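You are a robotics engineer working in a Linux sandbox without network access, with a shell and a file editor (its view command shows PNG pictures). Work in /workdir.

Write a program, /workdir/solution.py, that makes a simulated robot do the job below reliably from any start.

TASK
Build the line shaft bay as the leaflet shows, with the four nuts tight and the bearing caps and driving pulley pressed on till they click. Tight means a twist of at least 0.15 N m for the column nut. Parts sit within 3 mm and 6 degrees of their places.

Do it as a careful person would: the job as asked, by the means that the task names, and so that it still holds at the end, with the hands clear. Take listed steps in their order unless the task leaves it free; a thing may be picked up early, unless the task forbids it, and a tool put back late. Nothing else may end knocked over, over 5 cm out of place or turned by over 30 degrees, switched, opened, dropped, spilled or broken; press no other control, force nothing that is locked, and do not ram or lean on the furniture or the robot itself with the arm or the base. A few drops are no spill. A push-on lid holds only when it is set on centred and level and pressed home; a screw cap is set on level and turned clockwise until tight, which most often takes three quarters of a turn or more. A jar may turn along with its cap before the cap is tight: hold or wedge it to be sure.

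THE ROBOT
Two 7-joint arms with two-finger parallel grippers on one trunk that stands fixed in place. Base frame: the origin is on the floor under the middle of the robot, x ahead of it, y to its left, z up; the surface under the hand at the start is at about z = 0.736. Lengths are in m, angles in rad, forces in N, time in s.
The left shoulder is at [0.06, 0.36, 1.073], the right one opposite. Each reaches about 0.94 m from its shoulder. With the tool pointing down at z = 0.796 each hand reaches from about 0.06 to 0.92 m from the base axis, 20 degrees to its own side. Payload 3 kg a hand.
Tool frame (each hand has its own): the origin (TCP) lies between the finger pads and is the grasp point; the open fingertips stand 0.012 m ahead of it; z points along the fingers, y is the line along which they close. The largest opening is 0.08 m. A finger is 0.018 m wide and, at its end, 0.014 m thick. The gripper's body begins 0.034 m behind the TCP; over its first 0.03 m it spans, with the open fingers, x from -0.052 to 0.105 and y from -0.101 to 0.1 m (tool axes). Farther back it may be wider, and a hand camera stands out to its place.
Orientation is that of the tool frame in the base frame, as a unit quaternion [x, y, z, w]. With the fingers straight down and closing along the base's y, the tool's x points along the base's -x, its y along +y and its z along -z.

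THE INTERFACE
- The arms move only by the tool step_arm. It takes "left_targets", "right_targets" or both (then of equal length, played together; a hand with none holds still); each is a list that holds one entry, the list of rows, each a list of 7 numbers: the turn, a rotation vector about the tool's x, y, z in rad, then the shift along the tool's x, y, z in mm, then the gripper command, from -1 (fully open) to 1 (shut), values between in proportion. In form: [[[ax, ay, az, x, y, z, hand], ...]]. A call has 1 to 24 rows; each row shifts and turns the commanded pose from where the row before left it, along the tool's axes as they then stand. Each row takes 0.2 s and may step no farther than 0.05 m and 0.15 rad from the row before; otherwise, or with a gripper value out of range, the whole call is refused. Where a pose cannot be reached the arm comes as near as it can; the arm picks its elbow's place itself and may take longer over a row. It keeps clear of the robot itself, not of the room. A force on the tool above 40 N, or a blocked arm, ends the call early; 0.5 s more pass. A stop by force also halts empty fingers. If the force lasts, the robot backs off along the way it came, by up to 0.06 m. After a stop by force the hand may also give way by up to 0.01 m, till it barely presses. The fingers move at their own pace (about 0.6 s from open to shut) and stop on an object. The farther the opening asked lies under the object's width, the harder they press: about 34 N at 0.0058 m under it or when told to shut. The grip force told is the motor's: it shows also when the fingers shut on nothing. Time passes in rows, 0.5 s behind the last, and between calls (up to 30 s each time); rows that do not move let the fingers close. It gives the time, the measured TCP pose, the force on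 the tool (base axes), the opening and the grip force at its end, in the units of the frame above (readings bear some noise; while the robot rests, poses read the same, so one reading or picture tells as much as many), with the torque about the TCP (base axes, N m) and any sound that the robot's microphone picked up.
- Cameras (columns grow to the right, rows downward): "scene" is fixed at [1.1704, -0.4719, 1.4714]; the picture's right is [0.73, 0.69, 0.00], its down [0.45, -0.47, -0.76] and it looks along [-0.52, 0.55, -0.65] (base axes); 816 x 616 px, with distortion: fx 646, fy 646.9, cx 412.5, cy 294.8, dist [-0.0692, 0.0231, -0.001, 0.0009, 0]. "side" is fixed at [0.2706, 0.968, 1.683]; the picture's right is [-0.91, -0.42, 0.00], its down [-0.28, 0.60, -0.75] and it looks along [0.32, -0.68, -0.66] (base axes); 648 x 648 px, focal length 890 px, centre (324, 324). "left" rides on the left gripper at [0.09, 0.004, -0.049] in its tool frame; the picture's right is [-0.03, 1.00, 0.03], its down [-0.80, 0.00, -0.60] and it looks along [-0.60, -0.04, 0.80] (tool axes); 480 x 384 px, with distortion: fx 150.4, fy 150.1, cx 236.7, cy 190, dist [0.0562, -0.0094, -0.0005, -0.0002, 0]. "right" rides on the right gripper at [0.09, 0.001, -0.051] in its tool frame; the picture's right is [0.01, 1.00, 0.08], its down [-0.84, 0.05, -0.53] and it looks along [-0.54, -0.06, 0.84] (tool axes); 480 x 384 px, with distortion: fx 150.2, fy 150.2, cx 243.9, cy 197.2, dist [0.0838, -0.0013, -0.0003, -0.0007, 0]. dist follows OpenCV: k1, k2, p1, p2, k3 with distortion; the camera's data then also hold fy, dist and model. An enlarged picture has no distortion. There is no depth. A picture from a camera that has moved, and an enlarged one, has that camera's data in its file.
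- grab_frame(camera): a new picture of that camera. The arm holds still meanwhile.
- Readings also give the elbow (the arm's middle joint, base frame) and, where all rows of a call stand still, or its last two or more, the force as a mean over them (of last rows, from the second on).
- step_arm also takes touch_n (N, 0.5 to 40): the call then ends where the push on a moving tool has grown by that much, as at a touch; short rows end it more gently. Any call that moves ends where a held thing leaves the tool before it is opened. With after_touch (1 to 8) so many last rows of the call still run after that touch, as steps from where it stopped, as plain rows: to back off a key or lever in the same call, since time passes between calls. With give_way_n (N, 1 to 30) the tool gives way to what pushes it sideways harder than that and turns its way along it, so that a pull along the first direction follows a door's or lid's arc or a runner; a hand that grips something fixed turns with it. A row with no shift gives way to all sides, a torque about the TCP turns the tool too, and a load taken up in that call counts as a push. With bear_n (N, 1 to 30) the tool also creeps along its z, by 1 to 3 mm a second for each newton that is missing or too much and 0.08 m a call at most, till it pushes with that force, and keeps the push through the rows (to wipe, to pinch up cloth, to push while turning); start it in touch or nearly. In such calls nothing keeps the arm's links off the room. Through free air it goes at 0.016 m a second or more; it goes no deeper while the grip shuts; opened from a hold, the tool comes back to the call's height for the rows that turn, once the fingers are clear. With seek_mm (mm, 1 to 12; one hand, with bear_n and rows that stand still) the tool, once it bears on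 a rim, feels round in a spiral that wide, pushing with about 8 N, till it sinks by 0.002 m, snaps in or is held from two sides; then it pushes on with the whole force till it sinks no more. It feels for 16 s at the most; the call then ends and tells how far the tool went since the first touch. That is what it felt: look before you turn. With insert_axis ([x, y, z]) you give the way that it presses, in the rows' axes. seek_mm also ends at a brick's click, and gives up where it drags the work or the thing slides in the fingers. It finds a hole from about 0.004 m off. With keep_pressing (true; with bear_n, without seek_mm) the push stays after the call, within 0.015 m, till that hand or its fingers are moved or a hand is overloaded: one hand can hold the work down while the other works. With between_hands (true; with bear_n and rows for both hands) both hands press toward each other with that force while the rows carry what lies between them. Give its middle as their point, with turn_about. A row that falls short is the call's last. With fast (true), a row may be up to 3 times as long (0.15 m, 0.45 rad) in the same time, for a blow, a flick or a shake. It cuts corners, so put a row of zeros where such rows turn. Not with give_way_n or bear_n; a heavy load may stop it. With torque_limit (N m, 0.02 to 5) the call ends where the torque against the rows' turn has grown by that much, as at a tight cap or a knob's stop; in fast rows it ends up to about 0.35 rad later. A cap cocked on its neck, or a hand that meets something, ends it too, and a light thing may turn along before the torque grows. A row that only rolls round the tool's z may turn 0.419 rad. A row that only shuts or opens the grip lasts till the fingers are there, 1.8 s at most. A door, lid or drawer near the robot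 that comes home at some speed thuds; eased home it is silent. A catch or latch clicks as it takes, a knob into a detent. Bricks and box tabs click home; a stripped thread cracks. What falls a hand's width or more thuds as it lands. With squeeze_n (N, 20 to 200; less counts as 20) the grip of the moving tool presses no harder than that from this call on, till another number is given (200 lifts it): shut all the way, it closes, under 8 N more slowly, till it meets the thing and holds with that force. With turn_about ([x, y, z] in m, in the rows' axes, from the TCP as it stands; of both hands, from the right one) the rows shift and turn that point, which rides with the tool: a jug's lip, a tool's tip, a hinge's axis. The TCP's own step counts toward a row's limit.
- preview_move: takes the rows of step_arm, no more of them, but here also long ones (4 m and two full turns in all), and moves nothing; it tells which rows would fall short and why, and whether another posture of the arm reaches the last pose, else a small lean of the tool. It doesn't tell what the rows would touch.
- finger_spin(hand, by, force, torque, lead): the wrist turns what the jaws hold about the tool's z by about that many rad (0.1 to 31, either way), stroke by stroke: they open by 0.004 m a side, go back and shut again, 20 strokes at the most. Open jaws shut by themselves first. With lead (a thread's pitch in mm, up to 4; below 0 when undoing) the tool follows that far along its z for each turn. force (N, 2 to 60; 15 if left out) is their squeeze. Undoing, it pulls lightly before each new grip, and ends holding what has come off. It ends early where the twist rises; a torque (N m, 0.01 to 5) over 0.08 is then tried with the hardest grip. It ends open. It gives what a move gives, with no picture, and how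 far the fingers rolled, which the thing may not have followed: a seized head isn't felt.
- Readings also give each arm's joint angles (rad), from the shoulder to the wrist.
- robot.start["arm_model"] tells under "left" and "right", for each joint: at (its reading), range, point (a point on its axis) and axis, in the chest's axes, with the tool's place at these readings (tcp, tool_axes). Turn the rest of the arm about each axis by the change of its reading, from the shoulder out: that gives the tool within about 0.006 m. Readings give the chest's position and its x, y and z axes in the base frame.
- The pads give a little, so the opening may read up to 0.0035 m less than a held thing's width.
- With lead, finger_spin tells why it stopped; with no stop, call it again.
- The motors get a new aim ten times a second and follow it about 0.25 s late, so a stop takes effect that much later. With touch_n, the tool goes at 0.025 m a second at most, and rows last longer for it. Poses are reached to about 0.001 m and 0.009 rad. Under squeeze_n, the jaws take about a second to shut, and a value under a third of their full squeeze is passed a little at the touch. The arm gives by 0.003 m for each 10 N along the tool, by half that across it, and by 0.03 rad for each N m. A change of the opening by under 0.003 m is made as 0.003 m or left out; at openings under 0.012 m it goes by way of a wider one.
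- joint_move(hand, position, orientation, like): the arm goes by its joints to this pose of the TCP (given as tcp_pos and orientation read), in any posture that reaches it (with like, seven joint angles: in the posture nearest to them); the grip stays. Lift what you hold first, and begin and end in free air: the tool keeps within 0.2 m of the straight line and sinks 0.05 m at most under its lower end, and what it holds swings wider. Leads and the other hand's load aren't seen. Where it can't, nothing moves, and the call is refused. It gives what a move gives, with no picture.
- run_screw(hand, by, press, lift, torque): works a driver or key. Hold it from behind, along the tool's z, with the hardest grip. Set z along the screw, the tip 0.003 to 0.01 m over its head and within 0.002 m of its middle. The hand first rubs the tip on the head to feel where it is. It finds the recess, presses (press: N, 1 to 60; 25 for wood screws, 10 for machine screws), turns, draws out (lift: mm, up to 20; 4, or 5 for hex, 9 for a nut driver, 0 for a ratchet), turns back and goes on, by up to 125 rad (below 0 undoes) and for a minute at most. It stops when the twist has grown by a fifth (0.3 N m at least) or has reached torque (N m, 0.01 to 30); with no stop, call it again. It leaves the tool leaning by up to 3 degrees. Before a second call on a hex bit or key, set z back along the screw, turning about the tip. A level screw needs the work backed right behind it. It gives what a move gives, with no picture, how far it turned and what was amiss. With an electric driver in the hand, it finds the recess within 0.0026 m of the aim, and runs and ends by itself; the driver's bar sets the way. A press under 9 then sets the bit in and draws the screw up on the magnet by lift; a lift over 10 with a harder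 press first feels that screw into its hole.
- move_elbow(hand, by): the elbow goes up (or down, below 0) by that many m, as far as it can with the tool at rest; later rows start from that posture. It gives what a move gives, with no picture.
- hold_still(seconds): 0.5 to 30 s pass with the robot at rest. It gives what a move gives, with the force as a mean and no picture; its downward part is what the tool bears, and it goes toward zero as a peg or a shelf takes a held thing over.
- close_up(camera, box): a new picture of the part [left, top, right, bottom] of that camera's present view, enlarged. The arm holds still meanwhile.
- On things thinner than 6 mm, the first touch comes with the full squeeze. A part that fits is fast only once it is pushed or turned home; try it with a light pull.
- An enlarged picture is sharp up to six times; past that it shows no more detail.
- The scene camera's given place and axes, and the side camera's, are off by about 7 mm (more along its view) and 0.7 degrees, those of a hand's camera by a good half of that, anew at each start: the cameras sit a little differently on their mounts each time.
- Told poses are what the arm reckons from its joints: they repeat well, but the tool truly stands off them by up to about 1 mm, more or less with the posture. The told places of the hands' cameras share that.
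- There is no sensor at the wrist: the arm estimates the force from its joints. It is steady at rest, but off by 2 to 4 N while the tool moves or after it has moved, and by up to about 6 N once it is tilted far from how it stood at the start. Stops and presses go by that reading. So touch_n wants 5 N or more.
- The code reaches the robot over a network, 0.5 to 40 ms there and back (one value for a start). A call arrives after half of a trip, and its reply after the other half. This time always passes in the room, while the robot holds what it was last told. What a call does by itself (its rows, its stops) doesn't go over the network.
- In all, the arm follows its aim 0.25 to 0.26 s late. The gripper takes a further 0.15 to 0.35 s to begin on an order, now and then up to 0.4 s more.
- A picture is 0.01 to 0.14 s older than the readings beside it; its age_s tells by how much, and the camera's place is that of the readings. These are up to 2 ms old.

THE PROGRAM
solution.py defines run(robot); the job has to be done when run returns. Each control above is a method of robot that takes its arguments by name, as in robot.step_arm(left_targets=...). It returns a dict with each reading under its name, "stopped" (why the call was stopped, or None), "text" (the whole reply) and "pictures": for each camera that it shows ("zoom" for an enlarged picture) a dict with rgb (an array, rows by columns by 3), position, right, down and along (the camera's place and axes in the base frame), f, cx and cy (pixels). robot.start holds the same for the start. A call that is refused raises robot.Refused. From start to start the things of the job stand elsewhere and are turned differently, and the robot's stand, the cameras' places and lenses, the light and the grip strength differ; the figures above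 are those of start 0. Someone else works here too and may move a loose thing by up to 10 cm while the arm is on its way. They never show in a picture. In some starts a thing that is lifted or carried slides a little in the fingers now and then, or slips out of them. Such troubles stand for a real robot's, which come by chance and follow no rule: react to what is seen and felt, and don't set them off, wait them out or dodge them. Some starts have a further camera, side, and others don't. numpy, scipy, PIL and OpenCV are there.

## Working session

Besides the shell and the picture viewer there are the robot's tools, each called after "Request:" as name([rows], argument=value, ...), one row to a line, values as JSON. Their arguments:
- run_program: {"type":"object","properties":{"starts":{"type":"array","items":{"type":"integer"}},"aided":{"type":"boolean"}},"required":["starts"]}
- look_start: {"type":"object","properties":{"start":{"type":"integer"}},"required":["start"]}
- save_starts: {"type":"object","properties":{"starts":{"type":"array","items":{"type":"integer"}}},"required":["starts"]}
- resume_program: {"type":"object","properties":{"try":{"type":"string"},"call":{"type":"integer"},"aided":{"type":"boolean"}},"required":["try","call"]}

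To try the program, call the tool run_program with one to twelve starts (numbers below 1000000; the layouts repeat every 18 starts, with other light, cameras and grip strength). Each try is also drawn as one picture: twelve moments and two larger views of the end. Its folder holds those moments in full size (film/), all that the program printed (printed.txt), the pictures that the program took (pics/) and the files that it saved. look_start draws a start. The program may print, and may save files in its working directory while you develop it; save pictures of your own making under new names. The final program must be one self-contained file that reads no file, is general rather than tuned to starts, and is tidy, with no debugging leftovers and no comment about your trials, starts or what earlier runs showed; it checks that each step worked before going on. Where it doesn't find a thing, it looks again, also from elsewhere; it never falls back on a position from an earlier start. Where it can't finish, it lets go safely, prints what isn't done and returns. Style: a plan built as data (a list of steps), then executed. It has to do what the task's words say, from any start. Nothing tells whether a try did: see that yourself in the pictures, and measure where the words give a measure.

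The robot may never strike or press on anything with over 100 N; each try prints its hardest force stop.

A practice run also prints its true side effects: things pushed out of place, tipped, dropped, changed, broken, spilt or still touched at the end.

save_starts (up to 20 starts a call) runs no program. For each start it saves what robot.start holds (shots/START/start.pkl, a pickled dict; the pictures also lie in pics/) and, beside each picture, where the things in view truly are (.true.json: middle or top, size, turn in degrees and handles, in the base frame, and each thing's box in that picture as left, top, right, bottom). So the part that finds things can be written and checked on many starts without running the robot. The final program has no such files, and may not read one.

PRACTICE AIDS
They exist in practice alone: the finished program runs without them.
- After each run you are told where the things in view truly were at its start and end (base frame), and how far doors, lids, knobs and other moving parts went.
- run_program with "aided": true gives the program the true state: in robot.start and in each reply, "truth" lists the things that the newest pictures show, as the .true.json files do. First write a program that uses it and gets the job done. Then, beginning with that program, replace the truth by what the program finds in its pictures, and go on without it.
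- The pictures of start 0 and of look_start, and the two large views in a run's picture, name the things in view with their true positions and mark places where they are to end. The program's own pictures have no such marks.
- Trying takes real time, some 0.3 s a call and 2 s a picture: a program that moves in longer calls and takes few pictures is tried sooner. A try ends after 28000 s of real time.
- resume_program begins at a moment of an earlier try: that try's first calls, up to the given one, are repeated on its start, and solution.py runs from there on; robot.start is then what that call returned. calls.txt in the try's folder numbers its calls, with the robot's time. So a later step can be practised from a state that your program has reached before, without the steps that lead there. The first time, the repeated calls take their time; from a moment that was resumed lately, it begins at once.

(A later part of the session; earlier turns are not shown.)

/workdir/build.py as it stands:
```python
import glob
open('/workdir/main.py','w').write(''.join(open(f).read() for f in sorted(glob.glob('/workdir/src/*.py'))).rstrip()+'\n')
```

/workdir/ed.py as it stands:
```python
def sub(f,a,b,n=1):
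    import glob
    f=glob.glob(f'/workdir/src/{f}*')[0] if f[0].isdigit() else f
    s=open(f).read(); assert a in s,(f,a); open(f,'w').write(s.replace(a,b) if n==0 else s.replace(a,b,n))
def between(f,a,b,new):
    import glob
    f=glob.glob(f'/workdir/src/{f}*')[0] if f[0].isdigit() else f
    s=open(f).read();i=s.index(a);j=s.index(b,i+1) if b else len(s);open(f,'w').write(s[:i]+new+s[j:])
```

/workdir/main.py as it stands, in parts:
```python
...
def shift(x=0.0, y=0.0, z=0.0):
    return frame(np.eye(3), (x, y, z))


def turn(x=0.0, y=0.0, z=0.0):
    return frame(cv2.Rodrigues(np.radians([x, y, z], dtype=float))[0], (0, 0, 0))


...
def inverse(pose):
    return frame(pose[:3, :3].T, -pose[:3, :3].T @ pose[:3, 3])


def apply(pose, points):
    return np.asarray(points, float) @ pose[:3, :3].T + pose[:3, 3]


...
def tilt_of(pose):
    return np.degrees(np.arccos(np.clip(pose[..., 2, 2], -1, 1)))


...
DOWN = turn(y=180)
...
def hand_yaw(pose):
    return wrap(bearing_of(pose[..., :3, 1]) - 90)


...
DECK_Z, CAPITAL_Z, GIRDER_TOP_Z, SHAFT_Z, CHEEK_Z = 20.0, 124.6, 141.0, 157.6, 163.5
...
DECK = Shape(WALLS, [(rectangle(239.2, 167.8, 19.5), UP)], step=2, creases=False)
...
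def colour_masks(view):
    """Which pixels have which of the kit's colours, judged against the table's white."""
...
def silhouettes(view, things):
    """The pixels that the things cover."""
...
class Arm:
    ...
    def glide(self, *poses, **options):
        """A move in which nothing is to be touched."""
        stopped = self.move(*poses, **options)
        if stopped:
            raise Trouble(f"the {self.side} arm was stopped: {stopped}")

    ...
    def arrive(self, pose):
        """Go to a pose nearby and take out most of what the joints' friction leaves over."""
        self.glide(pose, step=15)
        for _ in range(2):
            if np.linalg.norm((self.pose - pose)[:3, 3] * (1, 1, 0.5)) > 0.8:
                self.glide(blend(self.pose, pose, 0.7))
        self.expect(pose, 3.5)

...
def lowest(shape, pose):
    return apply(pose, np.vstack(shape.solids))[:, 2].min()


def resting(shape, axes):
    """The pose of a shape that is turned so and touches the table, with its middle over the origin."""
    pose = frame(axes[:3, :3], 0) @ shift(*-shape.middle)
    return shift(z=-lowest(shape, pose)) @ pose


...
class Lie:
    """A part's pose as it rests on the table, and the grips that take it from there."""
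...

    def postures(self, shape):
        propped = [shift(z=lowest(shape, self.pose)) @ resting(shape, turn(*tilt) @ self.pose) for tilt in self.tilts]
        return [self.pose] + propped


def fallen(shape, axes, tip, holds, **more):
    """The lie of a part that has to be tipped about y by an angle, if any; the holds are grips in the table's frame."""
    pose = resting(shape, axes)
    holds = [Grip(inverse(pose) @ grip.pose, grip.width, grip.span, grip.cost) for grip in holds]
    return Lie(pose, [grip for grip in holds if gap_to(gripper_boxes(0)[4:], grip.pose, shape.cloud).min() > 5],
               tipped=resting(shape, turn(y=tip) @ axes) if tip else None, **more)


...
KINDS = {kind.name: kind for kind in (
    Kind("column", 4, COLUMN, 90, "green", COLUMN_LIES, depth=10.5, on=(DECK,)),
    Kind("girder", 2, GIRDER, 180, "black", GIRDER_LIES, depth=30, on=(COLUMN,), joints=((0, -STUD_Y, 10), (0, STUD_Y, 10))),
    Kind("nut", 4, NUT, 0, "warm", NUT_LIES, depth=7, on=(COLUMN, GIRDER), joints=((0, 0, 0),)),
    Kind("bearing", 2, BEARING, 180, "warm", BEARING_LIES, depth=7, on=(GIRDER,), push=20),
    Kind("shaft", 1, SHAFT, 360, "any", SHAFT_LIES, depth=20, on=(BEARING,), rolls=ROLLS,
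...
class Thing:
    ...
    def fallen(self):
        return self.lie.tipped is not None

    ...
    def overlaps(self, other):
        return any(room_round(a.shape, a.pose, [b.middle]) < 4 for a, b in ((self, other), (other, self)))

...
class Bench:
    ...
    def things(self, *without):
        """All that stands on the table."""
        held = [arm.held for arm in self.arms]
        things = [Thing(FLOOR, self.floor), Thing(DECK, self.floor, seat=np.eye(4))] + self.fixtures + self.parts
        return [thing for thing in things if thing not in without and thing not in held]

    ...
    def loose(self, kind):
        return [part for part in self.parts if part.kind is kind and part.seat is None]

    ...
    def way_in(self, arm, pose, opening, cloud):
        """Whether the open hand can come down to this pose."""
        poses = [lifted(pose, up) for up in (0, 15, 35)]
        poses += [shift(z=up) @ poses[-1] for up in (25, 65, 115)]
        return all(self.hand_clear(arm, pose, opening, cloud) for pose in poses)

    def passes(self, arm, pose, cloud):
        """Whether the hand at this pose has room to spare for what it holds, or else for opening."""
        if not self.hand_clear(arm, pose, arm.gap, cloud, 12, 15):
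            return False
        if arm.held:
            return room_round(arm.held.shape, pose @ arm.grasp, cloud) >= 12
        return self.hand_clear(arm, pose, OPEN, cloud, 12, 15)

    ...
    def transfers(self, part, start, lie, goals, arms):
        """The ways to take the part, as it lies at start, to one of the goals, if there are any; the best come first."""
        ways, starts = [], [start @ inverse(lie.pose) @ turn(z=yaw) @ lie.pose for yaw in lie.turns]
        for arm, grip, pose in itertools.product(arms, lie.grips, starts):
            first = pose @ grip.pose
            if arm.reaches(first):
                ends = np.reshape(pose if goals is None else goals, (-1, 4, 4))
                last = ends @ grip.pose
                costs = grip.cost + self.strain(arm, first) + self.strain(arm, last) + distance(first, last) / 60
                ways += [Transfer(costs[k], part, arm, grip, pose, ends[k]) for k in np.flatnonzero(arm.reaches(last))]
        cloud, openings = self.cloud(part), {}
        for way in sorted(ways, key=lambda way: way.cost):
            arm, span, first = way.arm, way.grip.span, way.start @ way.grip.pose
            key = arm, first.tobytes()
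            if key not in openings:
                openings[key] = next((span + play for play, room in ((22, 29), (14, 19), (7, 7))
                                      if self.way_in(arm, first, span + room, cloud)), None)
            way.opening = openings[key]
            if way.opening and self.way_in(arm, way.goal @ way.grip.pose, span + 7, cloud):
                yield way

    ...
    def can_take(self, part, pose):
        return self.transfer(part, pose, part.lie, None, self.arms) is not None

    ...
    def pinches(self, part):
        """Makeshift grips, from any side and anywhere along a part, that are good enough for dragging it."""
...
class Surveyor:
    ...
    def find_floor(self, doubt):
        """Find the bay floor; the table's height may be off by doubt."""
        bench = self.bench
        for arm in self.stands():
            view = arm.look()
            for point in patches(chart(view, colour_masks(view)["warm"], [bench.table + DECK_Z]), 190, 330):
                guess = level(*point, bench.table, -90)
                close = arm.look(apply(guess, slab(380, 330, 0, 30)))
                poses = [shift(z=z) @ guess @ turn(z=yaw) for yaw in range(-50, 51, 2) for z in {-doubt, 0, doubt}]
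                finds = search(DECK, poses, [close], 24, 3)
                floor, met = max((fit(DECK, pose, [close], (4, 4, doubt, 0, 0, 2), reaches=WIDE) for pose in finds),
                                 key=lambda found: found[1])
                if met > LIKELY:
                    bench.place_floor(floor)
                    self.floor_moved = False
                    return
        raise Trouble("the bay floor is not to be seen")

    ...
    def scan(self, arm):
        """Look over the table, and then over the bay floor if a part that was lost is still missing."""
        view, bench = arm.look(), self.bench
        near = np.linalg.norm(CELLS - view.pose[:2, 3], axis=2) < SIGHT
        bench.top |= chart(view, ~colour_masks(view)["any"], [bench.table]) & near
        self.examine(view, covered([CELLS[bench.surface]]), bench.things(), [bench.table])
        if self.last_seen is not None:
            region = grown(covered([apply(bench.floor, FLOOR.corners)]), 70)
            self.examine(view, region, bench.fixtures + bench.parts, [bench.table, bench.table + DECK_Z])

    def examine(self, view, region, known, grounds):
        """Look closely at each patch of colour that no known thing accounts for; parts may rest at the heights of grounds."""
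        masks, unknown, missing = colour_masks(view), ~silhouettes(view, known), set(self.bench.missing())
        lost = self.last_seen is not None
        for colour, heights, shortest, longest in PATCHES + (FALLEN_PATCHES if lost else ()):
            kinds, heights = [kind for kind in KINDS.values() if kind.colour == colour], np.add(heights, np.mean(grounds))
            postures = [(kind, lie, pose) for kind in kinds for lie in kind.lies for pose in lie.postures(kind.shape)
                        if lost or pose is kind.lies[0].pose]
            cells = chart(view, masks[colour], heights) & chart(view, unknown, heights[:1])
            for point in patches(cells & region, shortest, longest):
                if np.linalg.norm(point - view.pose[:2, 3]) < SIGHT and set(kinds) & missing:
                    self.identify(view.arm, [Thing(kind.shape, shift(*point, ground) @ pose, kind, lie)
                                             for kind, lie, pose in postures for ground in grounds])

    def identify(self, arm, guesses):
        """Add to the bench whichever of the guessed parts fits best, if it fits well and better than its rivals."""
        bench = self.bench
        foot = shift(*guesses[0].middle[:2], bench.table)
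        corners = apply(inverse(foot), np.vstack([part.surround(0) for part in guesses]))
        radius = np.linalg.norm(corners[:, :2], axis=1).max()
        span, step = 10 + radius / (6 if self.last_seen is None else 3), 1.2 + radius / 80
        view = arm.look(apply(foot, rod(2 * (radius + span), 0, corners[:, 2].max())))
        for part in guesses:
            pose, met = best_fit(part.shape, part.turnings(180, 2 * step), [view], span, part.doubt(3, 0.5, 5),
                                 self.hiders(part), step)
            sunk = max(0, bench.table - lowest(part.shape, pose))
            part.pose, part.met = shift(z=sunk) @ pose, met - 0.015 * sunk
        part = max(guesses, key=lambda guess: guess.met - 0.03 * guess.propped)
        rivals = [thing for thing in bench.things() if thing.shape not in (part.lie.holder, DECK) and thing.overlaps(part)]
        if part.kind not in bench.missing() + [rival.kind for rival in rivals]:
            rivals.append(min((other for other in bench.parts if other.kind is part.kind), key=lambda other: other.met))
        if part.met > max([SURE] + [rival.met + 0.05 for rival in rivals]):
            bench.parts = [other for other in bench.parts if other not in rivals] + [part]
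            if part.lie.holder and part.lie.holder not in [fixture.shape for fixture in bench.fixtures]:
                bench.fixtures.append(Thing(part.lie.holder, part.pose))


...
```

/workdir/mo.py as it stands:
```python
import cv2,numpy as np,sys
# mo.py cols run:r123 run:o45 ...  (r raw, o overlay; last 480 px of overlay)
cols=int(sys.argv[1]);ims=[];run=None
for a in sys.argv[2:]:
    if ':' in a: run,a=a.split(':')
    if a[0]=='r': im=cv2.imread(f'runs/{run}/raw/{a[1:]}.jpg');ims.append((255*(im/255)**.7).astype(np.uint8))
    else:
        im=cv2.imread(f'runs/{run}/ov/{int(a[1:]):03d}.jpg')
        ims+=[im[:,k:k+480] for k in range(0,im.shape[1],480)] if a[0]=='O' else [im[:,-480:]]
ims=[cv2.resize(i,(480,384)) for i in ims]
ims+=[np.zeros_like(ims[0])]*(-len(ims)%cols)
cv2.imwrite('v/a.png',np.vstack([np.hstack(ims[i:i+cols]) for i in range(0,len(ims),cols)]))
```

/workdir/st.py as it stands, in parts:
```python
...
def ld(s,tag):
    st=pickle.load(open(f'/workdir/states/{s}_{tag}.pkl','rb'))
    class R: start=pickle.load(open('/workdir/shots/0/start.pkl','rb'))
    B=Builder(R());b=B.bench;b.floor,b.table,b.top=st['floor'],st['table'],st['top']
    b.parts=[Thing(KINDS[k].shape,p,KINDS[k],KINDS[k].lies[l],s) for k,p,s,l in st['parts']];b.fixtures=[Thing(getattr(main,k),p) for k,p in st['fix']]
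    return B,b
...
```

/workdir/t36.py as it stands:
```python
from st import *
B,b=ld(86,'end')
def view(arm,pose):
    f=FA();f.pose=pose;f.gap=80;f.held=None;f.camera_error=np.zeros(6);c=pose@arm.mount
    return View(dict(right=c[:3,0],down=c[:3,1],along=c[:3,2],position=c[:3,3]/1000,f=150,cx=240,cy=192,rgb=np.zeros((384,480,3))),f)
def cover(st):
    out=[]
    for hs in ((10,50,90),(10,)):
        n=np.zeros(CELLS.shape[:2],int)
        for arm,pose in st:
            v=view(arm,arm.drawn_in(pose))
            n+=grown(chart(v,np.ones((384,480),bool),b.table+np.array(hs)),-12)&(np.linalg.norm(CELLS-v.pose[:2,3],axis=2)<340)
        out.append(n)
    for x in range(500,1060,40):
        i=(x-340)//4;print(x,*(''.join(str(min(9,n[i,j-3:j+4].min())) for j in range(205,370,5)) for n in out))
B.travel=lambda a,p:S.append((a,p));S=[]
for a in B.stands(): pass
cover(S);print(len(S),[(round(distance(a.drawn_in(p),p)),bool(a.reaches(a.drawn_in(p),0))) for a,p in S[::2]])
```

```bash
cd /workdir; for s in 87 88 89; do echo == $s; sed -n '/saved 1 /,$p' runs/044_start$s/log.txt | grep  "ID\|TAKE\|!!\|DROP" | cut -c1-190; done
```

```text
== 87
  TAKE column 0 left w24 cost17 [810.  88. 848.] yaw-61 tilt10 roll-43 bend[51.  7.] slack34 -> [556.   0. 848.] yaw-90 tilt10 roll-57 bend[29.  8.] slack214
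  DROP column [650.  86. 888.]
!! making room: the column slipped out of the fingers
   ID [629.  38.] col0:0.40 col1:0.63 col1:0.62 col1:0.72 col1:0.80 col1:0.78 ADDED
   ID [629.  37.] col0:0.48 col1:0.44 col1:0.51 col1:0.49 col1:0.45 col1:0.58 
   ID [629.  43.] col0:0.38 col1:0.77 col1:0.57 col1:0.81 col1:0.79 col1:0.76 
  TAKE bearing 0 right w16 cost90 [823.   8. 768.] yaw161 tilt30 roll-131 bend[33. 22.] slack10 -> [552.   0. 768.] yaw90 tilt30 roll-46 bend[54. 21.] slack118
  TAKE column 1 right w16 cost54 [663.  40. 773.] yaw86 tilt16 roll-56 bend[55. 14.] slack54 -> [580.  52. 788.] yaw135 tilt71 roll-79 bend[19. 69.] slack102
   ID [612.   9.] col0:0.43 col1:0.69 col1:0.67 col1:0.79 col1:0.82 col1:0.80 ADDED
  TAKE column 1 right w16 cost47 [642.  18. 773.] yaw153 tilt9 roll-122 bend[49.  7.] slack89 -> [582.  47. 816.] yaw120 tilt71 roll-64 bend[31. 59.] slack62
!! far left column: the column sits askew in the fingers
  TAKE column 1 right w16 cost47 [644.  19. 773.] yaw153 tilt8 roll-122 bend[47.  7.] slack90 -> [582.  47. 816.] yaw120 tilt71 roll-64 bend[31. 59.] slack62
!! far left column: the right arm was stopped: stopped in row 1 (right hand): the force on the tool passed its limit at 52 N (the readings are from after the stop); the commanded pose is now
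  TAKE column 1 right w24 cost60 [662.  10. 769.] yaw151 tilt14 roll-123 bend[53. 12.] slack69 -> [ 558. -148.  846.] yaw60 tilt71 roll-24 bend[53. 22.] slack48
   ID [ 557. -153.] col0:0.77 col1:0.37 col1:0.45 col1:0.32 col1:0.36 col1:0.40 ADDED
  TAKE column 0 right w24 cost16 [ 557. -153.  848.] yaw59 tilt10 roll-39 bend[19.  6.] slack296 -> [794. -72. 868.] yaw71 tilt10 roll-52 bend[52.  8.] slack41
  DROP column [ 556. -152.  929.]
!! far left column: the column slipped out of the fingers
   ID [ 564. -152.] col0:0.46 col1:0.58 col1:0.60 col1:0.61 col1:0.76 col1:0.80 ADDED
  TAKE column 1 right w16 cost49 [ 587. -173.  779.] yaw150 tilt1 roll-131 bend[26.  0.] slack237 -> [ 544. -205.  788.] yaw120 tilt71 roll-80 bend[13. 69.] slack257
   ID [ 547. -213.] col0:0.81 col1:0.34 col1:0.34 col1:0.37 col1:0.36 col1:0.39 ADDED
  TAKE column 0 right w24 cost16 [ 547. -213.  848.] yaw30 tilt10 roll-14 bend[14.  2.] slack330 -> [794. -72. 868.] yaw71 tilt10 roll-52 bend[52.  8.] slack41
  DROP column [ 579. -116.  930.]
!! far left column: the column slipped out of the fingers
!! FAILED a column is not to be seen
== 88
  TAKE column 0 right w24 cost18 [ 759. -299.  854.] yaw-15 tilt10 roll21 bend[33.  4.] slack138 -> [778. -25. 873.] yaw87 tilt10 roll-64 bend[57.  9.] slack31
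  DROP column [610.  84. 932.]
!! far left column: the column slipped out of the fingers
   ID [564.  -7.] col0:0.36 col1:0.68 col1:0.54 col1:0.69 col1:0.70 col1:0.53 ADDED
  TAKE column 1 right w16 cost49 [555. -40. 765.] yaw58 tilt20 roll-27 bend[-1.  9.] slack256 -> [ 568. -124.  821.] yaw90 tilt71 roll-46 bend[46. 43.] slack102
   ID [ 569. -108.] col0:0.71 col1:0.28 col1:0.27 col1:0.32 col1:0.31 col1:0.28 ADDED
  TAKE column 0 right w24 cost17 [ 569. -108.  853.] yaw89 tilt10 roll-66 bend[27.  9.] slack255 -> [778. -25. 873.] yaw87 tilt10 roll-64 bend[57.  9.] slack31
  DROP column [713.  79. 935.]
!! far left column: the column slipped out of the fingers
   ID [708.  49.] col0:0.32 col1:0.34 col1:0.31 col1:0.36 col1:0.35 col1:0.30 
   ID [711.  48.] col0:0.32 col0:0.31 col1:0.35 col1:0.41 col1:0.30 col1:0.32 col1:0.31 col1:0.33 col1:0.31 col1:0.33 col1:0.30 col1:0.29 
   ID [749.  23.] col0:0.26 col0:0.25 col1:0.44 col1:0.63 col1:0.43 col1:0.50 col1:0.50 col1:0.64 col1:0.62 col1:0.64 col1:0.62 col1:0.63 ADDED
  TAKE column 1 right w16 cost59 [737.   9. 790.] yaw90 tilt20 roll-65 bend[37. 18.] slack60 -> [577. 136. 793.] yaw150 tilt71 roll-91 bend[10. 71.] slack86
!! far left column: the column is not where it was
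   ID [707.  48.] col0:0.33 col1:0.32 col1:0.27 col1:0.35 col1:0.33 col1:0.30 
   ID [709.  48.] col0:0.34 col0:0.32 col1:0.36 col1:0.36 col1:0.42 col1:0.29 col1:0.38 col1:0.38 col1:0.36 col1:0.44 col1:0.38 col1:0.38 
   ID [747.  23.] col0:0.26 col0:0.31 col1:0.42 col1:0.64 col1:0.44 col1:0.51 col1:0.49 col1:0.63 col1:0.54 col1:0.64 col1:0.63 col1:0.65 ADDED
  TAKE column 1 right w16 cost59 [737.   9. 790.] yaw89 tilt20 roll-65 bend[37. 18.] slack60 -> [577. 136. 793.] yaw150 tilt71 roll-91 bend[10. 71.] slack86
!! far left column: the column is not where it was
   ID [710.  48.] col0:0.34 col1:0.34 col1:0.32 col1:0.33 col1:0.32 col1:0.30 
   ID [711.  48.] col0:0.34 col0:0.36 col1:0.35 col1:0.33 col1:0.33 col1:0.29 col1:0.32 col1:0.35 col1:0.31 col1:0.39 col1:0.29 col1:0.43 
   ID [776. -28.] col0:0.26 col0:0.31 col1:0.42 col1:0.59 col1:0.52 col1:0.50 col1:0.39 col1:0.58 col1:0.51 col1:0.63 col1:0.62 col1:0.62 ADDED
  TAKE column 1 right w16 cost57 [738.   9. 788.] yaw89 tilt17 roll-64 bend[41. 15.] slack53 -> [577. 136. 793.] yaw150 tilt71 roll-91 bend[10. 71.] slack86
   ID [583. 132.] col0:0.72 col1:0.30 col1:0.35 col1:0.33 col1:0.32 col1:0.33 ADDED
  TAKE column 0 right w24 cost16 [583. 132. 853.] yaw60 tilt10 roll-17 bend[35.  3.] slack122 -> [778. -25. 873.] yaw87 tilt10 roll-64 bend[57.  9.] slack31
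  DROP column [584. 132. 934.]
!! far left column: the column slipped out of the fingers
   ID [649. 161.] col0:0.33 col1:0.77 col1:0.66 col1:0.77 col1:0.67 col1:0.66 ADDED
  TAKE column 1 left w16 cost59 [661. 162. 771.] yaw-172 tilt20 roll-156 bend[61.  8.] slack100 -> [592. 245. 793.] yaw-60 tilt71 roll-32 bend[54. 30.] slack61
!! far left column: the left arm fell short of its aim
!! FAILED 2
== 89
  TAKE column 0 right w24 cost8 [ 825. -387.  841.] yaw-12 tilt0 roll10 bend[58.  0.] slack42 -> [772. -93. 861.] yaw-0 tilt0 roll21 bend[59.  0.] slack47
  DROP column [ 825. -387.  923.]
!! far left column: the column slipped out of the fingers
   ID [ 805. -409.] col0:0.20 col1:0.75 col1:0.59 col1:0.86 col1:0.87 col1:0.88 ADDED
  TAKE column 0 right w24 cost28 [ 886. -433.  844.] yaw21 tilt20 roll-28 bend[38.  9.] slack34 -> [772. -93. 864.] yaw-0 tilt20 roll22 bend[27.  8.] slack106
  DROP column [603.   8. 924.]
!! far left column: the column slipped out of the fingers
   ID [657.  22.] col0:0.31 col1:0.73 col1:0.62 col1:0.75 col1:0.67 col1:0.68 
   ID [647.  20.] col0:0.35 col0:0.35 col1:0.76 col1:0.64 col1:0.57 col1:0.64 col1:0.74 col1:0.67 col1:0.75 col1:0.54 col1:0.68 col1:0.46 
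   ID [673.  28.] col0:0.38 col1:0.70 col1:0.63 col1:0.74 col1:0.74 col1:0.65 
   ID [657.  22.] col0:0.34 col0:0.33 col1:0.77 col1:0.57 col1:0.64 col1:0.67 col1:0.77 col1:0.65 col1:0.77 col1:0.74 col1:0.68 col1:0.60 
   ID [694.  54.] col0:0.28 col1:0.75 col1:0.56 col1:0.75 col1:0.74 col1:0.57 
   ID [632.  26.] col0:0.28 col0:0.26 col1:0.74 col1:0.53 col1:0.54 col1:0.47 col1:0.74 col1:0.59 col1:0.74 col1:0.62 col1:0.56 col1:0.42 
   ID [704.  47.] col0:0.28 col1:0.78 col1:0.50 col1:0.72 col1:0.78 col1:0.52 
   ID [698.  42.] col0:0.25 col0:0.28 col1:0.75 col1:0.60 col1:0.53 col1:0.51 col1:0.75 col1:0.63 col1:0.80 col1:0.64 col1:0.52 col1:0.41 
   ID [ 468. -197.] col0:0.35 col1:0.36 col1:0.43 col1:0.38 col1:0.36 col1:0.39 
   ID [525. 198.] col0:0.24 col1:0.26 col1:0.29 col1:0.28 col1:0.34 col1:0.38 
   ID [658.  48.] col0:0.35 col1:0.84 col1:0.59 col1:0.84 col1:0.71 col1:0.44 
   ID [525. 198.] col0:0.30 col1:0.27 col1:0.29 col1:0.31 col1:0.29 col1:0.31 
   ID [691.  41.] col0:0.36 col0:0.34 col1:0.84 col1:0.60 col1:0.56 col1:0.66 col1:0.84 col1:0.73 col1:0.72 col1:0.54 col1:0.56 col1:0.45 
   ID [632.  11.] col0:0.30 col1:0.40 col1:0.48 col1:0.45 col1:0.52 col1:0.45 
   ID [636.  10.] col0:0.31 col1:0.83 col1:0.49 col1:0.83 col1:0.72 col1:0.57 
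   ID [648.  15.] col0:0.35 col1:0.84 col1:0.58 col1:0.83 col1:0.73 col1:0.48 
   ID [633.  11.] col0:0.32 col0:0.28 col1:0.41 col1:0.58 col1:0.56 col1:0.61 col1:0.52 col1:0.75 col1:0.51 col1:0.61 col1:0.57 col1:0.54 ADDED
   ID [639.  21.] col0:0.35 col0:0.28 col1:0.99 col1:0.63 col1:0.54 col1:0.59 col1:0.92 col1:0.69 col1:0.73 col1:0.68 col1:0.64 col1:0.50 
   ID [690.  46.] nut0:0.23 nut1:0.50 nut2:0.24 bea0:0.47 bea1:0.54 bea2:0.54 cap0:0.84 cap1:0.30 cap2:0.57 ADDED
  TAKE column 1 right w28 cost27 [ 811. -417.  752.] yaw32 tilt5 roll-36 bend[56.  3.] slack33 -> [ 636. -522.  752.] yaw30 tilt0 roll-46 bend[27.  0.] slack196
   ID [ 576. -556.] col0:0.39 col1:0.89 col1:0.74 col1:0.86 col1:0.89 col1:0.77 ADDED
  TAKE column 1 right w16 cost9 [671.  24. 757.] yaw9 tilt0 roll23 bend[44.  0.] slack76 -> [585. 133. 757.] yaw60 tilt0 roll-17 bend[44.  0.] slack78
!! far left column: the right arm fell short of its aim
  TAKE column 1 right w16 cost9 [673.  24. 756.] yaw9 tilt0 roll24 bend[44.  0.] slack75 -> [585. 133. 757.] yaw60 tilt0 roll-17 bend[44.  0.] slack78
!! far left column: the right arm fell short of its aim
  TAKE column 1 left w24 cost17 [730.  32. 751.] yaw8 tilt0 roll35 bend[48.  0.] slack51 -> [596. 128. 752.] yaw-90 tilt0 roll-67 bend[25.  0.] slack210
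   ID [594. 198.] col0:0.40 col1:0.87 col1:0.71 col1:0.84 col1:0.86 col1:0.64 ADDED
  TAKE column 1 right w16 cost49 [ 578. -555.  754.] yaw30 tilt20 roll-55 bend[ 3. 16.] slack272 -> [ 571. -490.  810.] yaw30 tilt71 roll-29 bend[56. 27.] slack72
   ID [ 569. -492.] col0:0.83 col1:0.34 col1:0.35 col1:0.36 col1:0.31 col1:0.36 ADDED
  TAKE column 1 left w24 cost71 [595. 128. 754.] yaw-90 tilt20 roll-60 bend[37. 17.] slack180 -> [592. 136. 840.] yaw-90 tilt71 roll-86 bend[ 1. 71.] slack248
   ID [592. 133.] col0:0.87 col1:0.30 col1:0.36 col1:0.32 col1:0.38 col1:0.33 ADDED
  TAKE column 0 right w24 cost8 [592. 133. 841.] yaw90 tilt0 roll-47 bend[51.  0.] slack82 -> [772. -93. 861.] yaw-0 tilt0 roll21 bend[59.  0.] slack47
  TAKE column 0 right w24 cost7 [ 569. -492.  841.] yaw29 tilt0 roll-44 bend[29.  0.] slack281 -> [ 772. -243.  861.] yaw-0 tilt0 roll10 bend[52.  0.] slack86
  TAKE column 0 left w24 cost18 [807.  47. 843.] yaw-1 tilt10 roll22 bend[50.  4.] slack29 -> [662. -92. 863.] yaw-90 tilt10 roll-55 bend[47.  8.] slack74
  DROP column [808.  47. 922.]
!! near left column: the column slipped out of the fingers
   ID [828.  -9.] col0:0.31 col1:0.76 col1:0.53 col1:0.75 col1:0.76 col1:0.58 ADDED
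  TAKE column 0 right w6 cost97 [894. -24. 861.] yaw8 tilt40 roll15 bend[21. 10.] slack10 -> [658. -92. 881.] yaw-0 tilt40 roll28 bend[-11.  17.] slack249
!! near right column: no hand can bring a column to its place
   ID [791. -60.] col0:0.26 col1:0.76 col1:0.46 col1:0.75 col1:0.79 col1:0.58 ADDED
!! near right column: no hand can bring a column to its place
   ID [785. -56.] col0:0.25 col1:0.75 col1:0.51 col1:0.76 col1:0.77 col1:0.57 ADDED
!! near right column: no hand can bring a column to its place
   ID [791. -60.] col0:0.26 col1:0.75 col1:0.38 col1:0.75 col1:0.75 col1:0.56 ADDED
!! near right column: no hand can bring a column to its place
   ID [791. -60.] col0:0.26 col1:0.72 col1:0.45 col1:0.71 col1:0.72 col1:0.58 ADDED
!! near right column: no hand can bring a column to its place
   ID [785. -57.] col0:0.26 col1:0.73 col1:0.48 col1:0.73 col1:0.74 col1:0.56 ADDED
!! near right column: no hand can bring a column to its place
!! FAILED 5
```

```bash
cd /workdir && cat lg.sh; ./lg.sh 044_start89 305 317 170; ./lg.sh 044_start88 208 220 170;  ./lg.sh 044_start88 309 321 170
```

```text
#!/bin/bash
# lg.sh run from to : compact log between call numbers
awk -v a=$2 -v b=$3 '/^#/{n=substr($1,2)+0} n>=a && n<=b' runs/$1/log.txt | sed 's/<_run[a-z_<]*//; s/<run / /; s/  */ /g; s/<fetch<place//; s/\[ /[/g; s/ \]/]/g' | cut -c1-${4:-170}
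#306 t572 step r go<go_<travel p[683.7 6.8 1038.8] F[-0.9 -1.4 -0.7] M-0.04 g80.0/0 J[0.1 0.7 0.6 1.3 -0.4 1.3 -0.5]
#307 t574 step r go<go_<travel p[684.8 6.2 836.3] F[0.2 0.1 0.3] M-0.07 g80.0/0 J[0.2 0.9 0.5 1.4 -0.5 0.9 -0.4]
#308 t575 step r reach<take<take p[684.8 6.2 836.4] F[-0.3 0.3 0.7] M-0.06 g48.0/0 
#309 t576 hold r look<sight<reach p[684.9 6.2 836.4] F[-0.3 0.3 0.7] M-0.05 g48.0/0 
 fit351 @310 sight<reach<take COLUMN met 0.82 len 364 x [0.36 0.62 -0.42 0. 0. -0.05]
 fit352 @310 sight<reach<take COLUMN met 0.82 len 364 x [0.55 -0.73 -0.44 0. 0. 1.14]
#311 t579 step r reach<take<take p[673. 23.5 791.5] F[-0.2 -1.6 1.3] M0.00 g48.0/0 
#312 t580 hold r look<sight<reach p[672.9 23.2 791.2] F[-0.4 -1.3 0.7] M-0.01 g48.0/0 
 fit353 @313 sight<reach<take COLUMN met 0.73 len 684 x [0.06 0.37 -0.36 0. 0. -0.04]
#314 t581 step r arrive<reach<take p[674.3 24. 761.4] F[-1.4 -0.9 9.6] M-0.07 g48.0/0 
#315 t582 step r arrive<reach<take p[674.2 24.5 761.1] F[-2. -1.8 15.] M-0.04 g48.0/0 
#316 t582 step r arrive<reach<take p[674.3 24.9 760.6] F[-3.1 -2.7 21.7] M0.02 g47.7/0 
!! far left column: the right arm fell short of its aim
#317 t586 step r let_go<recover p[671.1 22.7 788.9] F[-1.1 -0.5 -0.5] M-0.13 g56.1/0 
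 TAKE column 1 right w16 cost9 [673. 24. 756.] yaw9 tilt0 roll24 bend[44. 0.] slack75 -> [585. 133. 757.] yaw60 tilt0 roll-17 bend[44. 0.] slack78
#208 t269 hold l look<scan<find_parts p[682.7 21. 1048.4] F[1.4 1.5 1.8] M0.21 g79.9/0 
 ID [708. 49.] col0:0.32 col1:0.34 col1:0.31 col1:0.36 col1:0.35 col1:0.30 
 ID [711. 48.] col0:0.32 col0:0.31 col1:0.35 col1:0.41 col1:0.30 col1:0.32 col1:0.31 col1:0.33 col1:0.31 col1:0.33 col1:0.30 col1:0.29 
 fit91 @212 identify<identify<examine COLUMN met 0.62 len 385 x [1.04 -0.05 0.04 0. 0. -0.27]
 fit92 @212 identify<identify<examine COLUMN met 0.63 len 385 x [-2.8 0.07 0. 0. 0. 3.04]
 fit93 @212 identify<identify<examine COLUMN met 0.50 len 404 x [-0.21 0.08 -1.55 -1.01 -5.72 -1.33]
 fit94 @212 identify<identify<examine COLUMN met 0.48 len 405 x [-0.02 1.55 -1.24 -3.89 -1.07 0.27]
 fit95 @212 identify<identify<examine COLUMN met 0.49 len 385 x [-0.26 2.41 2.59 -3.78 0.73 -1.72]
 fit96 @212 identify<identify<examine COLUMN met 0.50 len 385 x [-2.95 0.12 -0.15 -4.83 0.6 1.06]
 fit97 @212 identify<identify<examine COLUMN met 0.61 len 385 x [2.48 0.45 -7.91 -4.84 1.27 -1.64]
 fit98 @212 identify<identify<examine COLUMN met 0.64 len 386 x [-0.29 0.26 -10.98 -6.62 1.06 1.]
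 fit99 @212 identify<identify<examine COLUMN met 0.58 len 369 x [2.99 0.84 -5.29 -3.41 1.81 -3.82]
 fit100 @212 identify<identify<examine COLUMN met 0.62 len 386 x [-5.02 -0.57 13.17 -0.43 1.71 0.15]
 fit101 @212 identify<identify<examine COLUMN met 0.53 len 389 x [-2.08 0.82 -0.6 -0.97 -1.45 1.83]
 fit102 @212 identify<identify<examine COLUMN met 0.49 len 385 x [2.54 0.93 0.92 -0.24 1.61 -2.85]
 fit103 @212 identify<identify<examine COLUMN met 0.63 len 385 x [0.23 -0.3 -4.64 0.95 2.52 0.7]
 fit104 @212 identify<identify<examine COLUMN met 0.64 len 385 x [-1.38 -0.06 -4.72 1.03 1.77 3.86]
 fit105 @212 identify<identify<examine COLUMN met 0.63 len 385 x [3.74 -0.21 -3.62 1.57 2.9 -2.4]
 fit106 @212 identify<identify<examine COLUMN met 0.61 len 387 x [-3.85 1.3 12.81 8.85 -0.55 2.73]
 fit107 @212 identify<identify<examine COLUMN met 0.62 len 387 x [-2.83 3.16 13.05 8.89 1.62 -0.22]
 fit108 @212 identify<identify<examine COLUMN met 0.52 len 394 x [-2.87 0.48 8.85 2.49 -4.76 4.02]
 fit109 @212 identify<identify<examine COLUMN met 0.55 len 389 x [-1.34 0.77 1.24 6.03 1.23 2.36]
 fit110 @212 identify<identify<examine COLUMN met 0.63 len 386 x [-0.62 -0.07 -5.54 9.79 1.36 6.73]
 fit111 @212 identify<identify<examine COLUMN met 0.62 len 386 x [2.54 1.37 -4.97 10.25 2.3 0.27]
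 ID [749. 23.] col0:0.26 col0:0.25 col1:0.44 col1:0.63 col1:0.43 col1:0.50 col1:0.50 col1:0.64 col1:0.62 col1:0.64 col1:0.62 col1:0.63 ADDED
 TAKE column 1 right w16 cost59 [737. 9. 790.] yaw90 tilt20 roll-65 bend[37. 18.] slack60 -> [577. 136. 793.] yaw150 tilt71 roll-91 bend[10. 71.] slack86
#213 t308 step l go<go_<rest p[678.1 23.2 1057.1] F[1. 0.3 1.6] M0.02 g79.9/0 J[0.4 0.9 0.1 0.7 0.1 1.9 0.5]
#214 t312 step l go<go_<rest p[620.2 560.5 1058.9] F[-0.3 -0.1 -0.8] M0.07 g79.9/0 J[-0.1 0.2 -0.2 1.9 0. 1.1 -0.4]
#215 t316 step r go<go_<travel p[758.1 -2.4 1057.2] F[1.4 -1.1 -1.2] M0.02 g41.4/0 J[0.2 0.6 0.4 1.4 -0.3 0.9 0.1]
#216 t317 step r go<go_<travel p[755.9 -0.8 870.7] F[0.1 -0.6 0.4] M-0.02 g41.4/0 J[0.2 0.8 0.3 1.5 -0.4 0.5 0.2]
#217 t318 step r reach<take<take p[755.6 -0.3 869.4] F[0.8 1.6 -0.4] M0.03 g48.4/0 
#218 t319 hold r look<sight<reach p[755.6 -0.3 869.5] F[0.8 1.6 -0.4] M0.02 g48.4/0 
 fit112 @219 sight<reach<take COLUMN met 0.37 len 388 x [-0.64 0.27 -0.1 0. 0. -0.05]
 fit113 @219 sight<reach<take COLUMN met 0.38 len 386 x [0.21 0.27 -0.56 0. 0. 0.22]
!! far left column: the column is not where it was
#220 t322 step r let_go<recover p[755.8 -0.5 909.9] F[0.4 0.2 -0.4] M-0.14 g56.4/0 
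#310 t539 step l go<go_<travel p[674. 145.1 1048.7] F[2. 0.5 0.7] M-0.09 g79.9/0 J[-0. 0.4 0.3 1.6 0.2 1.2 -1.8]
#311 t541 step l go<go_<travel p[675.6 144.3 850.8] F[1.2 0.4 1.6] M0.02 g79.9/0 J[0. 0.6 0.3 1.8 0.2 0.8 -1.9]
#312 t542 step l reach<take<take p[674.8 144.7 850.6] F[1.3 0.5 -0.3] M0.01 g48.0/0 
#313 t543 hold l look<sight<reach p[674.8 144.7 850.6] F[1.4 0.4 -0.1] M0.01 g48.0/0 
 fit182 @314 sight<reach<take COLUMN met 0.72 len 367 x [-0.66 -1. -1.59 0. 0. -0.1]
 fit183 @314 sight<reach<take COLUMN met 0.73 len 367 x [0.11 0.35 -1.62 0. 0. -1.29]
#315 t546 step l reach<take<take p[662.4 161.7 804.2] F[1.6 0.8 1.3] M0.10 g48.0/0 
#316 t547 hold l look<sight<reach p[662.4 161.7 804.5] F[1.5 0.7 1.5] M0.10 g48.0/0 
 fit184 @317 sight<reach<take COLUMN met 0.61 len 708 x [0.05 0.23 0.19 0. 0. -0.01]
#318 t548 step l arrive<reach<take p[662.9 161.5 774.3] F[-0.2 1.5 12.7] M0.18 g48.2/1 
#319 t549 step l arrive<reach<take p[663. 161.5 774.4] F[-4.3 1.4 20.6] M0.18 g48.3/1 
#320 t550 step l arrive<reach<take p[663. 161.5 774.2] F[-4.8 0.8 26.1] M0.19 g48.3/0 
!! far left column: the left arm fell short of its aim
!! FAILED 2
#321 t553 step l let_go<withdraw p[661.1 163.1 803.2] F[0.8 0.4 0.5] M0.19 g56.0/0 
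```

```bash
cd /workdir && python3 mo.py 3 044_start89:r310 r313 044_start88:o104 o113 r314 r317; ./lg.sh 044_start87 226 262 150 | grep -v "hold\|go<go"
```

```text
#228 t311 step r reach<take<take p[637. 15. 853.7] F[0.9 2.2 0.9] M-0.11 g48.1/0 
 fit119 @230 sight<reach<take COLUMN met 0.68 len 384 x [0.7 0.94 -1.79 0.15 -0.97 -0.]
#231 t315 step r reach<take<take p[644.1 20.7 807.9] F[0.2 -0.4 -1.] M-0.08 g48.1/0 
 fit120 @233 sight<reach<take COLUMN met 0.64 len 711 x [0.09 0.53 0.34 0.19 -0.22 -0.28]
#234 t318 step r arrive<reach<take p[644.1 19.5 773.7] F[-0.1 0.6 -0.6] M0.03 g48.1/0 
#235 t319 step r grasp<grasp<take p[644.2 19.7 772.6] F[0.2 0.1 -1.1] M-0.05 g15.2/31 
#236 t320 step r grasp<grasp<take p[644. 19.3 797.7] F[0.3 -0.7 -2.] M-0.16 g15.2/31 
 fit121 @239 sight_held<grasp<grasp COLUMN met 0.33 len 349 x [-0.44 0.34 -0.29 0.14 -0.69 0.55]
 fit122 @239 sight_held<grasp<grasp COLUMN met 0.36 len 384 x [1.26 0.18 -0.38 -0.07 -0.06 0.07]
 fit123 @239 sight_held<grasp<grasp COLUMN met 0.36 len 231 x [0.4 -0.08 -1.16 0.08 -0.9 0.33]
 fit124 @239 sight_held<grasp<grasp COLUMN met 0.41 len 277 x [-1.4 -0.03 0.53 -0.13 0.25 -0.33]
!! far left column: the column sits askew in the fingers
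#240 t323 step r let_go<recover p[643.8 19.6 837.8] F[-0.6 0.5 -2.3] M-0.16 g15.2/31 
 fit125 @244 sight_held<lower<set_down COLUMN met 0.37 len 351 x [-0.21 0.16 -0.36 -0.08 -0.05 -0.12]
 fit126 @244 sight_held<lower<set_down COLUMN met 0.43 len 225 x [0.34 0.03 -0.49 0.02 -1.18 0.36]
 fit127 @244 sight_held<lower<set_down COLUMN met 0.45 len 213 x [-0.04 0.02 -1.13 0.01 -1.95 0.3]
 fit128 @244 sight_held<lower<set_down COLUMN met 0.47 len 190 x [0.82 -0.03 -0.79 -0. -1.34 0.46]
#245 t327 step r lower<set_down<let_go p[645.3 19.1 780.7] F[0.2 -1.2 0.2] M-0.28 g15.2/31 
#246 t329 step r lower<set_down<let_go {'touch_n': 6} p[645.7 18.6 774.2] F[-0.8 0.6 0.4] M-0.15 g15.2/31 
#247 t330 step r release<set_down<let_go p[645.8 18.6 774.3] F[0.1 0. 0.6] M-0.17 g33.3/0 
#248 t331 step r release<set_down<let_go p[645.8 18. 819.1] F[1.7 1. -1.2] M-0.11 g33.3/0 
 TAKE column 1 right w16 cost47 [644. 19. 773.] yaw153 tilt8 roll-122 bend[47. 7.] slack90 -> [582. 47. 816.] yaw120 tilt71 roll-64 bend[31. 59.] slac
#252 t338 step r reach<take<take p[639.5 16.6 853.] F[-0.3 0.1 0.9] M-0.19 g48.1/0 
 fit129 @254 sight<reach<take COLUMN met 0.69 len 390 x [-2.33 2.06 -0.09 2.69 5.08 3.63]
#255 t342 step r reach<take<take p[636.3 24. 800.1] F[0.4 -1.1 0.3] M-0.02 g48.1/0 
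 fit130 @257 sight<reach<take COLUMN met 0.63 len 713 x [0.08 0.73 0.23 0.14 -0.05 -0.26]
#258 t344 step r arrive<reach<take p[636.2 24.3 777.7] F[-4.7 -2.9 22.] M-0.10 g49.2/3 
#259 t345 step r arrive<reach<take p[636.6 24.7 777.6] F[-11.2 -6.7 36.9] M-0.15 g50.0/6 
#260 t346 step r arrive<reach<take p[637.7 24.9 777.4] F[-0.9 -0.6 4.4] M-0.20 g48.1/1 stopped in row 1 (right hand): the force on the tool passed its
!! far left column: the right arm was stopped: stopped in row 1 (right hand): the force on the tool passed its limit at 52 N (the readings are from af
#261 t348 step r let_go<recover p[637. 24.9 816.7] F[0.8 -1.2 -0.1] M-0.23 g56.2/0 
 TAKE column 1 right w24 cost60 [662. 10. 769.] yaw151 tilt14 roll-123 bend[53. 12.] slack69 -> [558. -148. 846.] yaw60 tilt71 roll-24 bend[53. 22.] s
```

View /workdir/v/a.png

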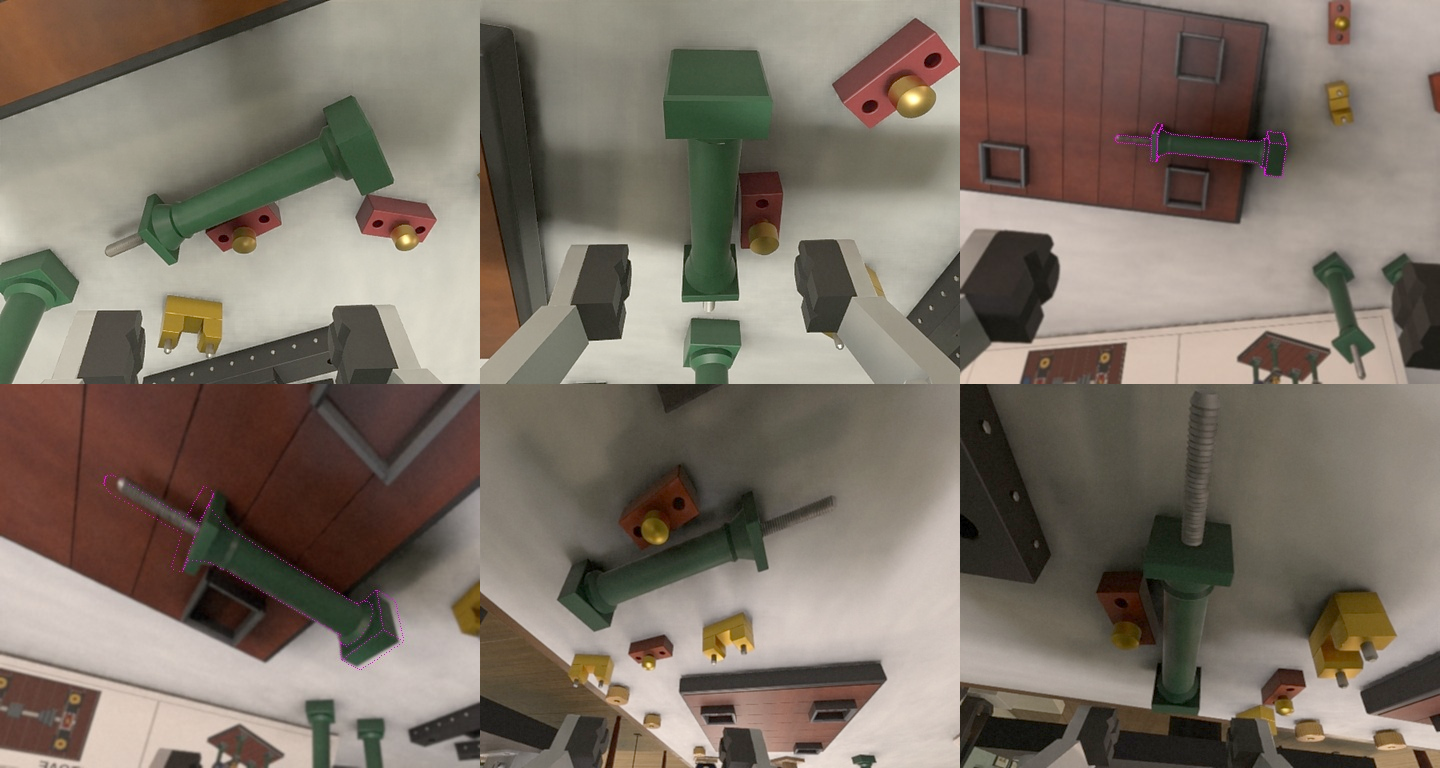

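```bash
cd /workdir && cat > e_.py <<'E'
from ed import *
sub('50','''                openings[key] = next((span + play for play, room in ((22, 29), (14, 19), (7, 7))
                                      if self.way_in(arm, first, span + room, cloud)), None)
''','''                openings[key] = self.opening_for(arm, first, span, cloud)
''')
sub('50','''    def passes(self, arm, pose, cloud):''','''    def opening_for(self, arm, pose, span, cloud):
        """How wide the fingers may stand round a span, with nothing else in their way as they shut; or None."""
        opening = None
        for play, room in ((7, 7), (14, 19), (22, 29)):
            if not self.way_in(arm, pose, span + room, cloud):
                break
            opening = span + play
        return opening

    def passes(self, arm, pose, cloud):''')
sub('40','''        self.glide(pose, step=15)
        for _ in range(2):
            if np.linalg.norm((self.pose - pose)[:3, 3] * (1, 1, 0.5)) > 0.8:
''','''        force = self.force
        self.glide(pose, step=15)
        for _ in range(2):
            if np.linalg.norm((self.pose - pose)[:3, 3] * (1, 1, 0.5)) > 0.8 and np.linalg.norm(self.force - force) < 9:
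''')
sub('40','''"""Go to a pose nearby and take out most of what the joints' friction leaves over."""''','''"""Go to a pose nearby and, unless something is in the way, take out what the joints' friction leaves over."""''')
sub('60','''                    self.identify(view.arm, [Thing(kind.shape, shift(*point, ground) @ pose, kind, lie)
                                             for kind, lie, pose in postures for ground in grounds])
''','''                    self.identify(view.arm, [Thing(kind.shape, shift(*point) @ pose, kind, lie) for kind, lie, pose in postures])
''')
sub('60','''            kinds, heights = [kind for kind in KINDS.values() if kind.colour == colour], np.add(heights, np.mean(grounds))
            postures = [(kind, lie, pose) for kind in kinds for lie in kind.lies for pose in lie.postures(kind.shape)
                        if lost or pose is kind.lies[0].pose]
''','''            kinds, heights = [kind for kind in KINDS.values() if kind.colour == colour], np.add(heights, table + ledge / 2)
            postures = [(kind, lie, shift(z=table) @ pose) for kind in kinds for lie in kind.lies
                        for pose in lie.postures(kind.shape, ledge) if lost or pose is kind.lies[0].pose]
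''')
sub('60','''    def examine(self, view, region, known, grounds):
        """Look closely at each patch of colour that no known thing accounts for; parts may rest at the heights of grounds."""
        masks, unknown, missing = colour_masks(view), ~silhouettes(view, known), set(self.bench.missing())
        lost = self.last_seen is not None
''','''    def examine(self, view, region, known, ledge):
        """Look closely at each patch of colour in a region, which has a ledge so high, that no known thing accounts for."""
        masks, unknown, missing = colour_masks(view), ~silhouettes(view, known), set(self.bench.missing())
        table, lost = self.bench.table, self.last_seen is not None
''')
sub('60','bench.things(), [bench.table])','bench.things(), 0)')
sub('60','[bench.table, bench.table + DECK_Z])','DECK_Z)')
between('50','    def postures(self, shape):','def fallen(','''    def postures(self, shape, ledge):
        """The poses that a part may have on the table, and on a ledge of this height."""
        propped = [shift(z=lowest(shape, self.pose)) @ resting(shape, turn(*tilt) @ self.pose) for tilt in self.tilts]
        return [self.pose] + propped + [shift(z=ledge) @ pose for pose in propped or [self.pose] if ledge]


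''')
sub('60','''        rivals = [thing for thing in bench.things() if thing.shape not in (part.lie.holder, DECK) and thing.overlaps(part)]
''','''        rivals = [thing for thing in bench.things() if thing.shape not in (part.lie.holder, DECK) and thing.overlaps(part)
                  and not (lost and thing.kind and thing.kind.colour != part.kind.colour)]
''')
sub('60','''        bench = self.bench
        foot = shift(*guesses''','''        bench, lost = self.bench, self.last_seen is not None
        foot = shift(*guesses''')
sub('60','(6 if self.last_seen is None else 3)','(3 if lost else 6)')
E
python3 e_.py && python3 build.py && cat t23.py | head -60; cat > t_.py <<'E'
from st import *
B,b=ld(89,'end')
p=b.loose(KINDS['column'])[0];print(p.middle,p.pose[:3,2],apply(inverse(b.floor),[p.pose[:3,3],apply(p.pose,(0,0,133))]),[ (inverse(b.floor)@f.pose)[:3,3] for f in b.fixtures])
t=time.time();print(b.can_take(p,p.pose));pin=list(b.pinches(p));print(len(pin),time.time()-t)
for w in itertools.islice(b.transfers(p,p.pose,Lie(p.pose,pin),None,b.arms),5): T=w.start@w.grip.pose;print(w.arm.side,T[:3,3],hand_yaw(T),tilt_of(T@DOWN),w.opening)
print(time.time()-t)
E
python3 t_.py; ls runs/044_start89/film | head -20
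```

```text
from t22 import *
L=open('v/hard.txt').read().splitlines()[seed::2]
for l in L:
    s,k,mode,sd=l.split()[:4];c=case(int(s),int(k),mode,int(sd))
    if not c: continue
    t=time.time();r=solve(*c);print(l if r[-1]=='X' else '',r,round(time.time()-t),end='\n' if r[-1]=='X' else ';',flush=True)
00_0s.png
01_36s.png
02_78s.png
03_107s.png
04_155s.png
05_226s.png
06_321s.png
07_486s.png
08_670s.png
09_786s.png
10_924s.png
11_1030s.pngTraceback (most recent call last):
  File "/workdir/t_.py", line 3, in <module>
    p=b.loose(KINDS['column'])[0];print(p.middle,p.pose[:3,2],apply(inverse(b.floor),[p.pose[:3,3],apply(p.pose,(0,0,133))]),[ (inverse(b.floor)@f.pose)[:3,3] for f in b.fixtures])
      ~~~~~~~~~~~~~~~~~~~~~~~~^^^
IndexError: list index out of range
```

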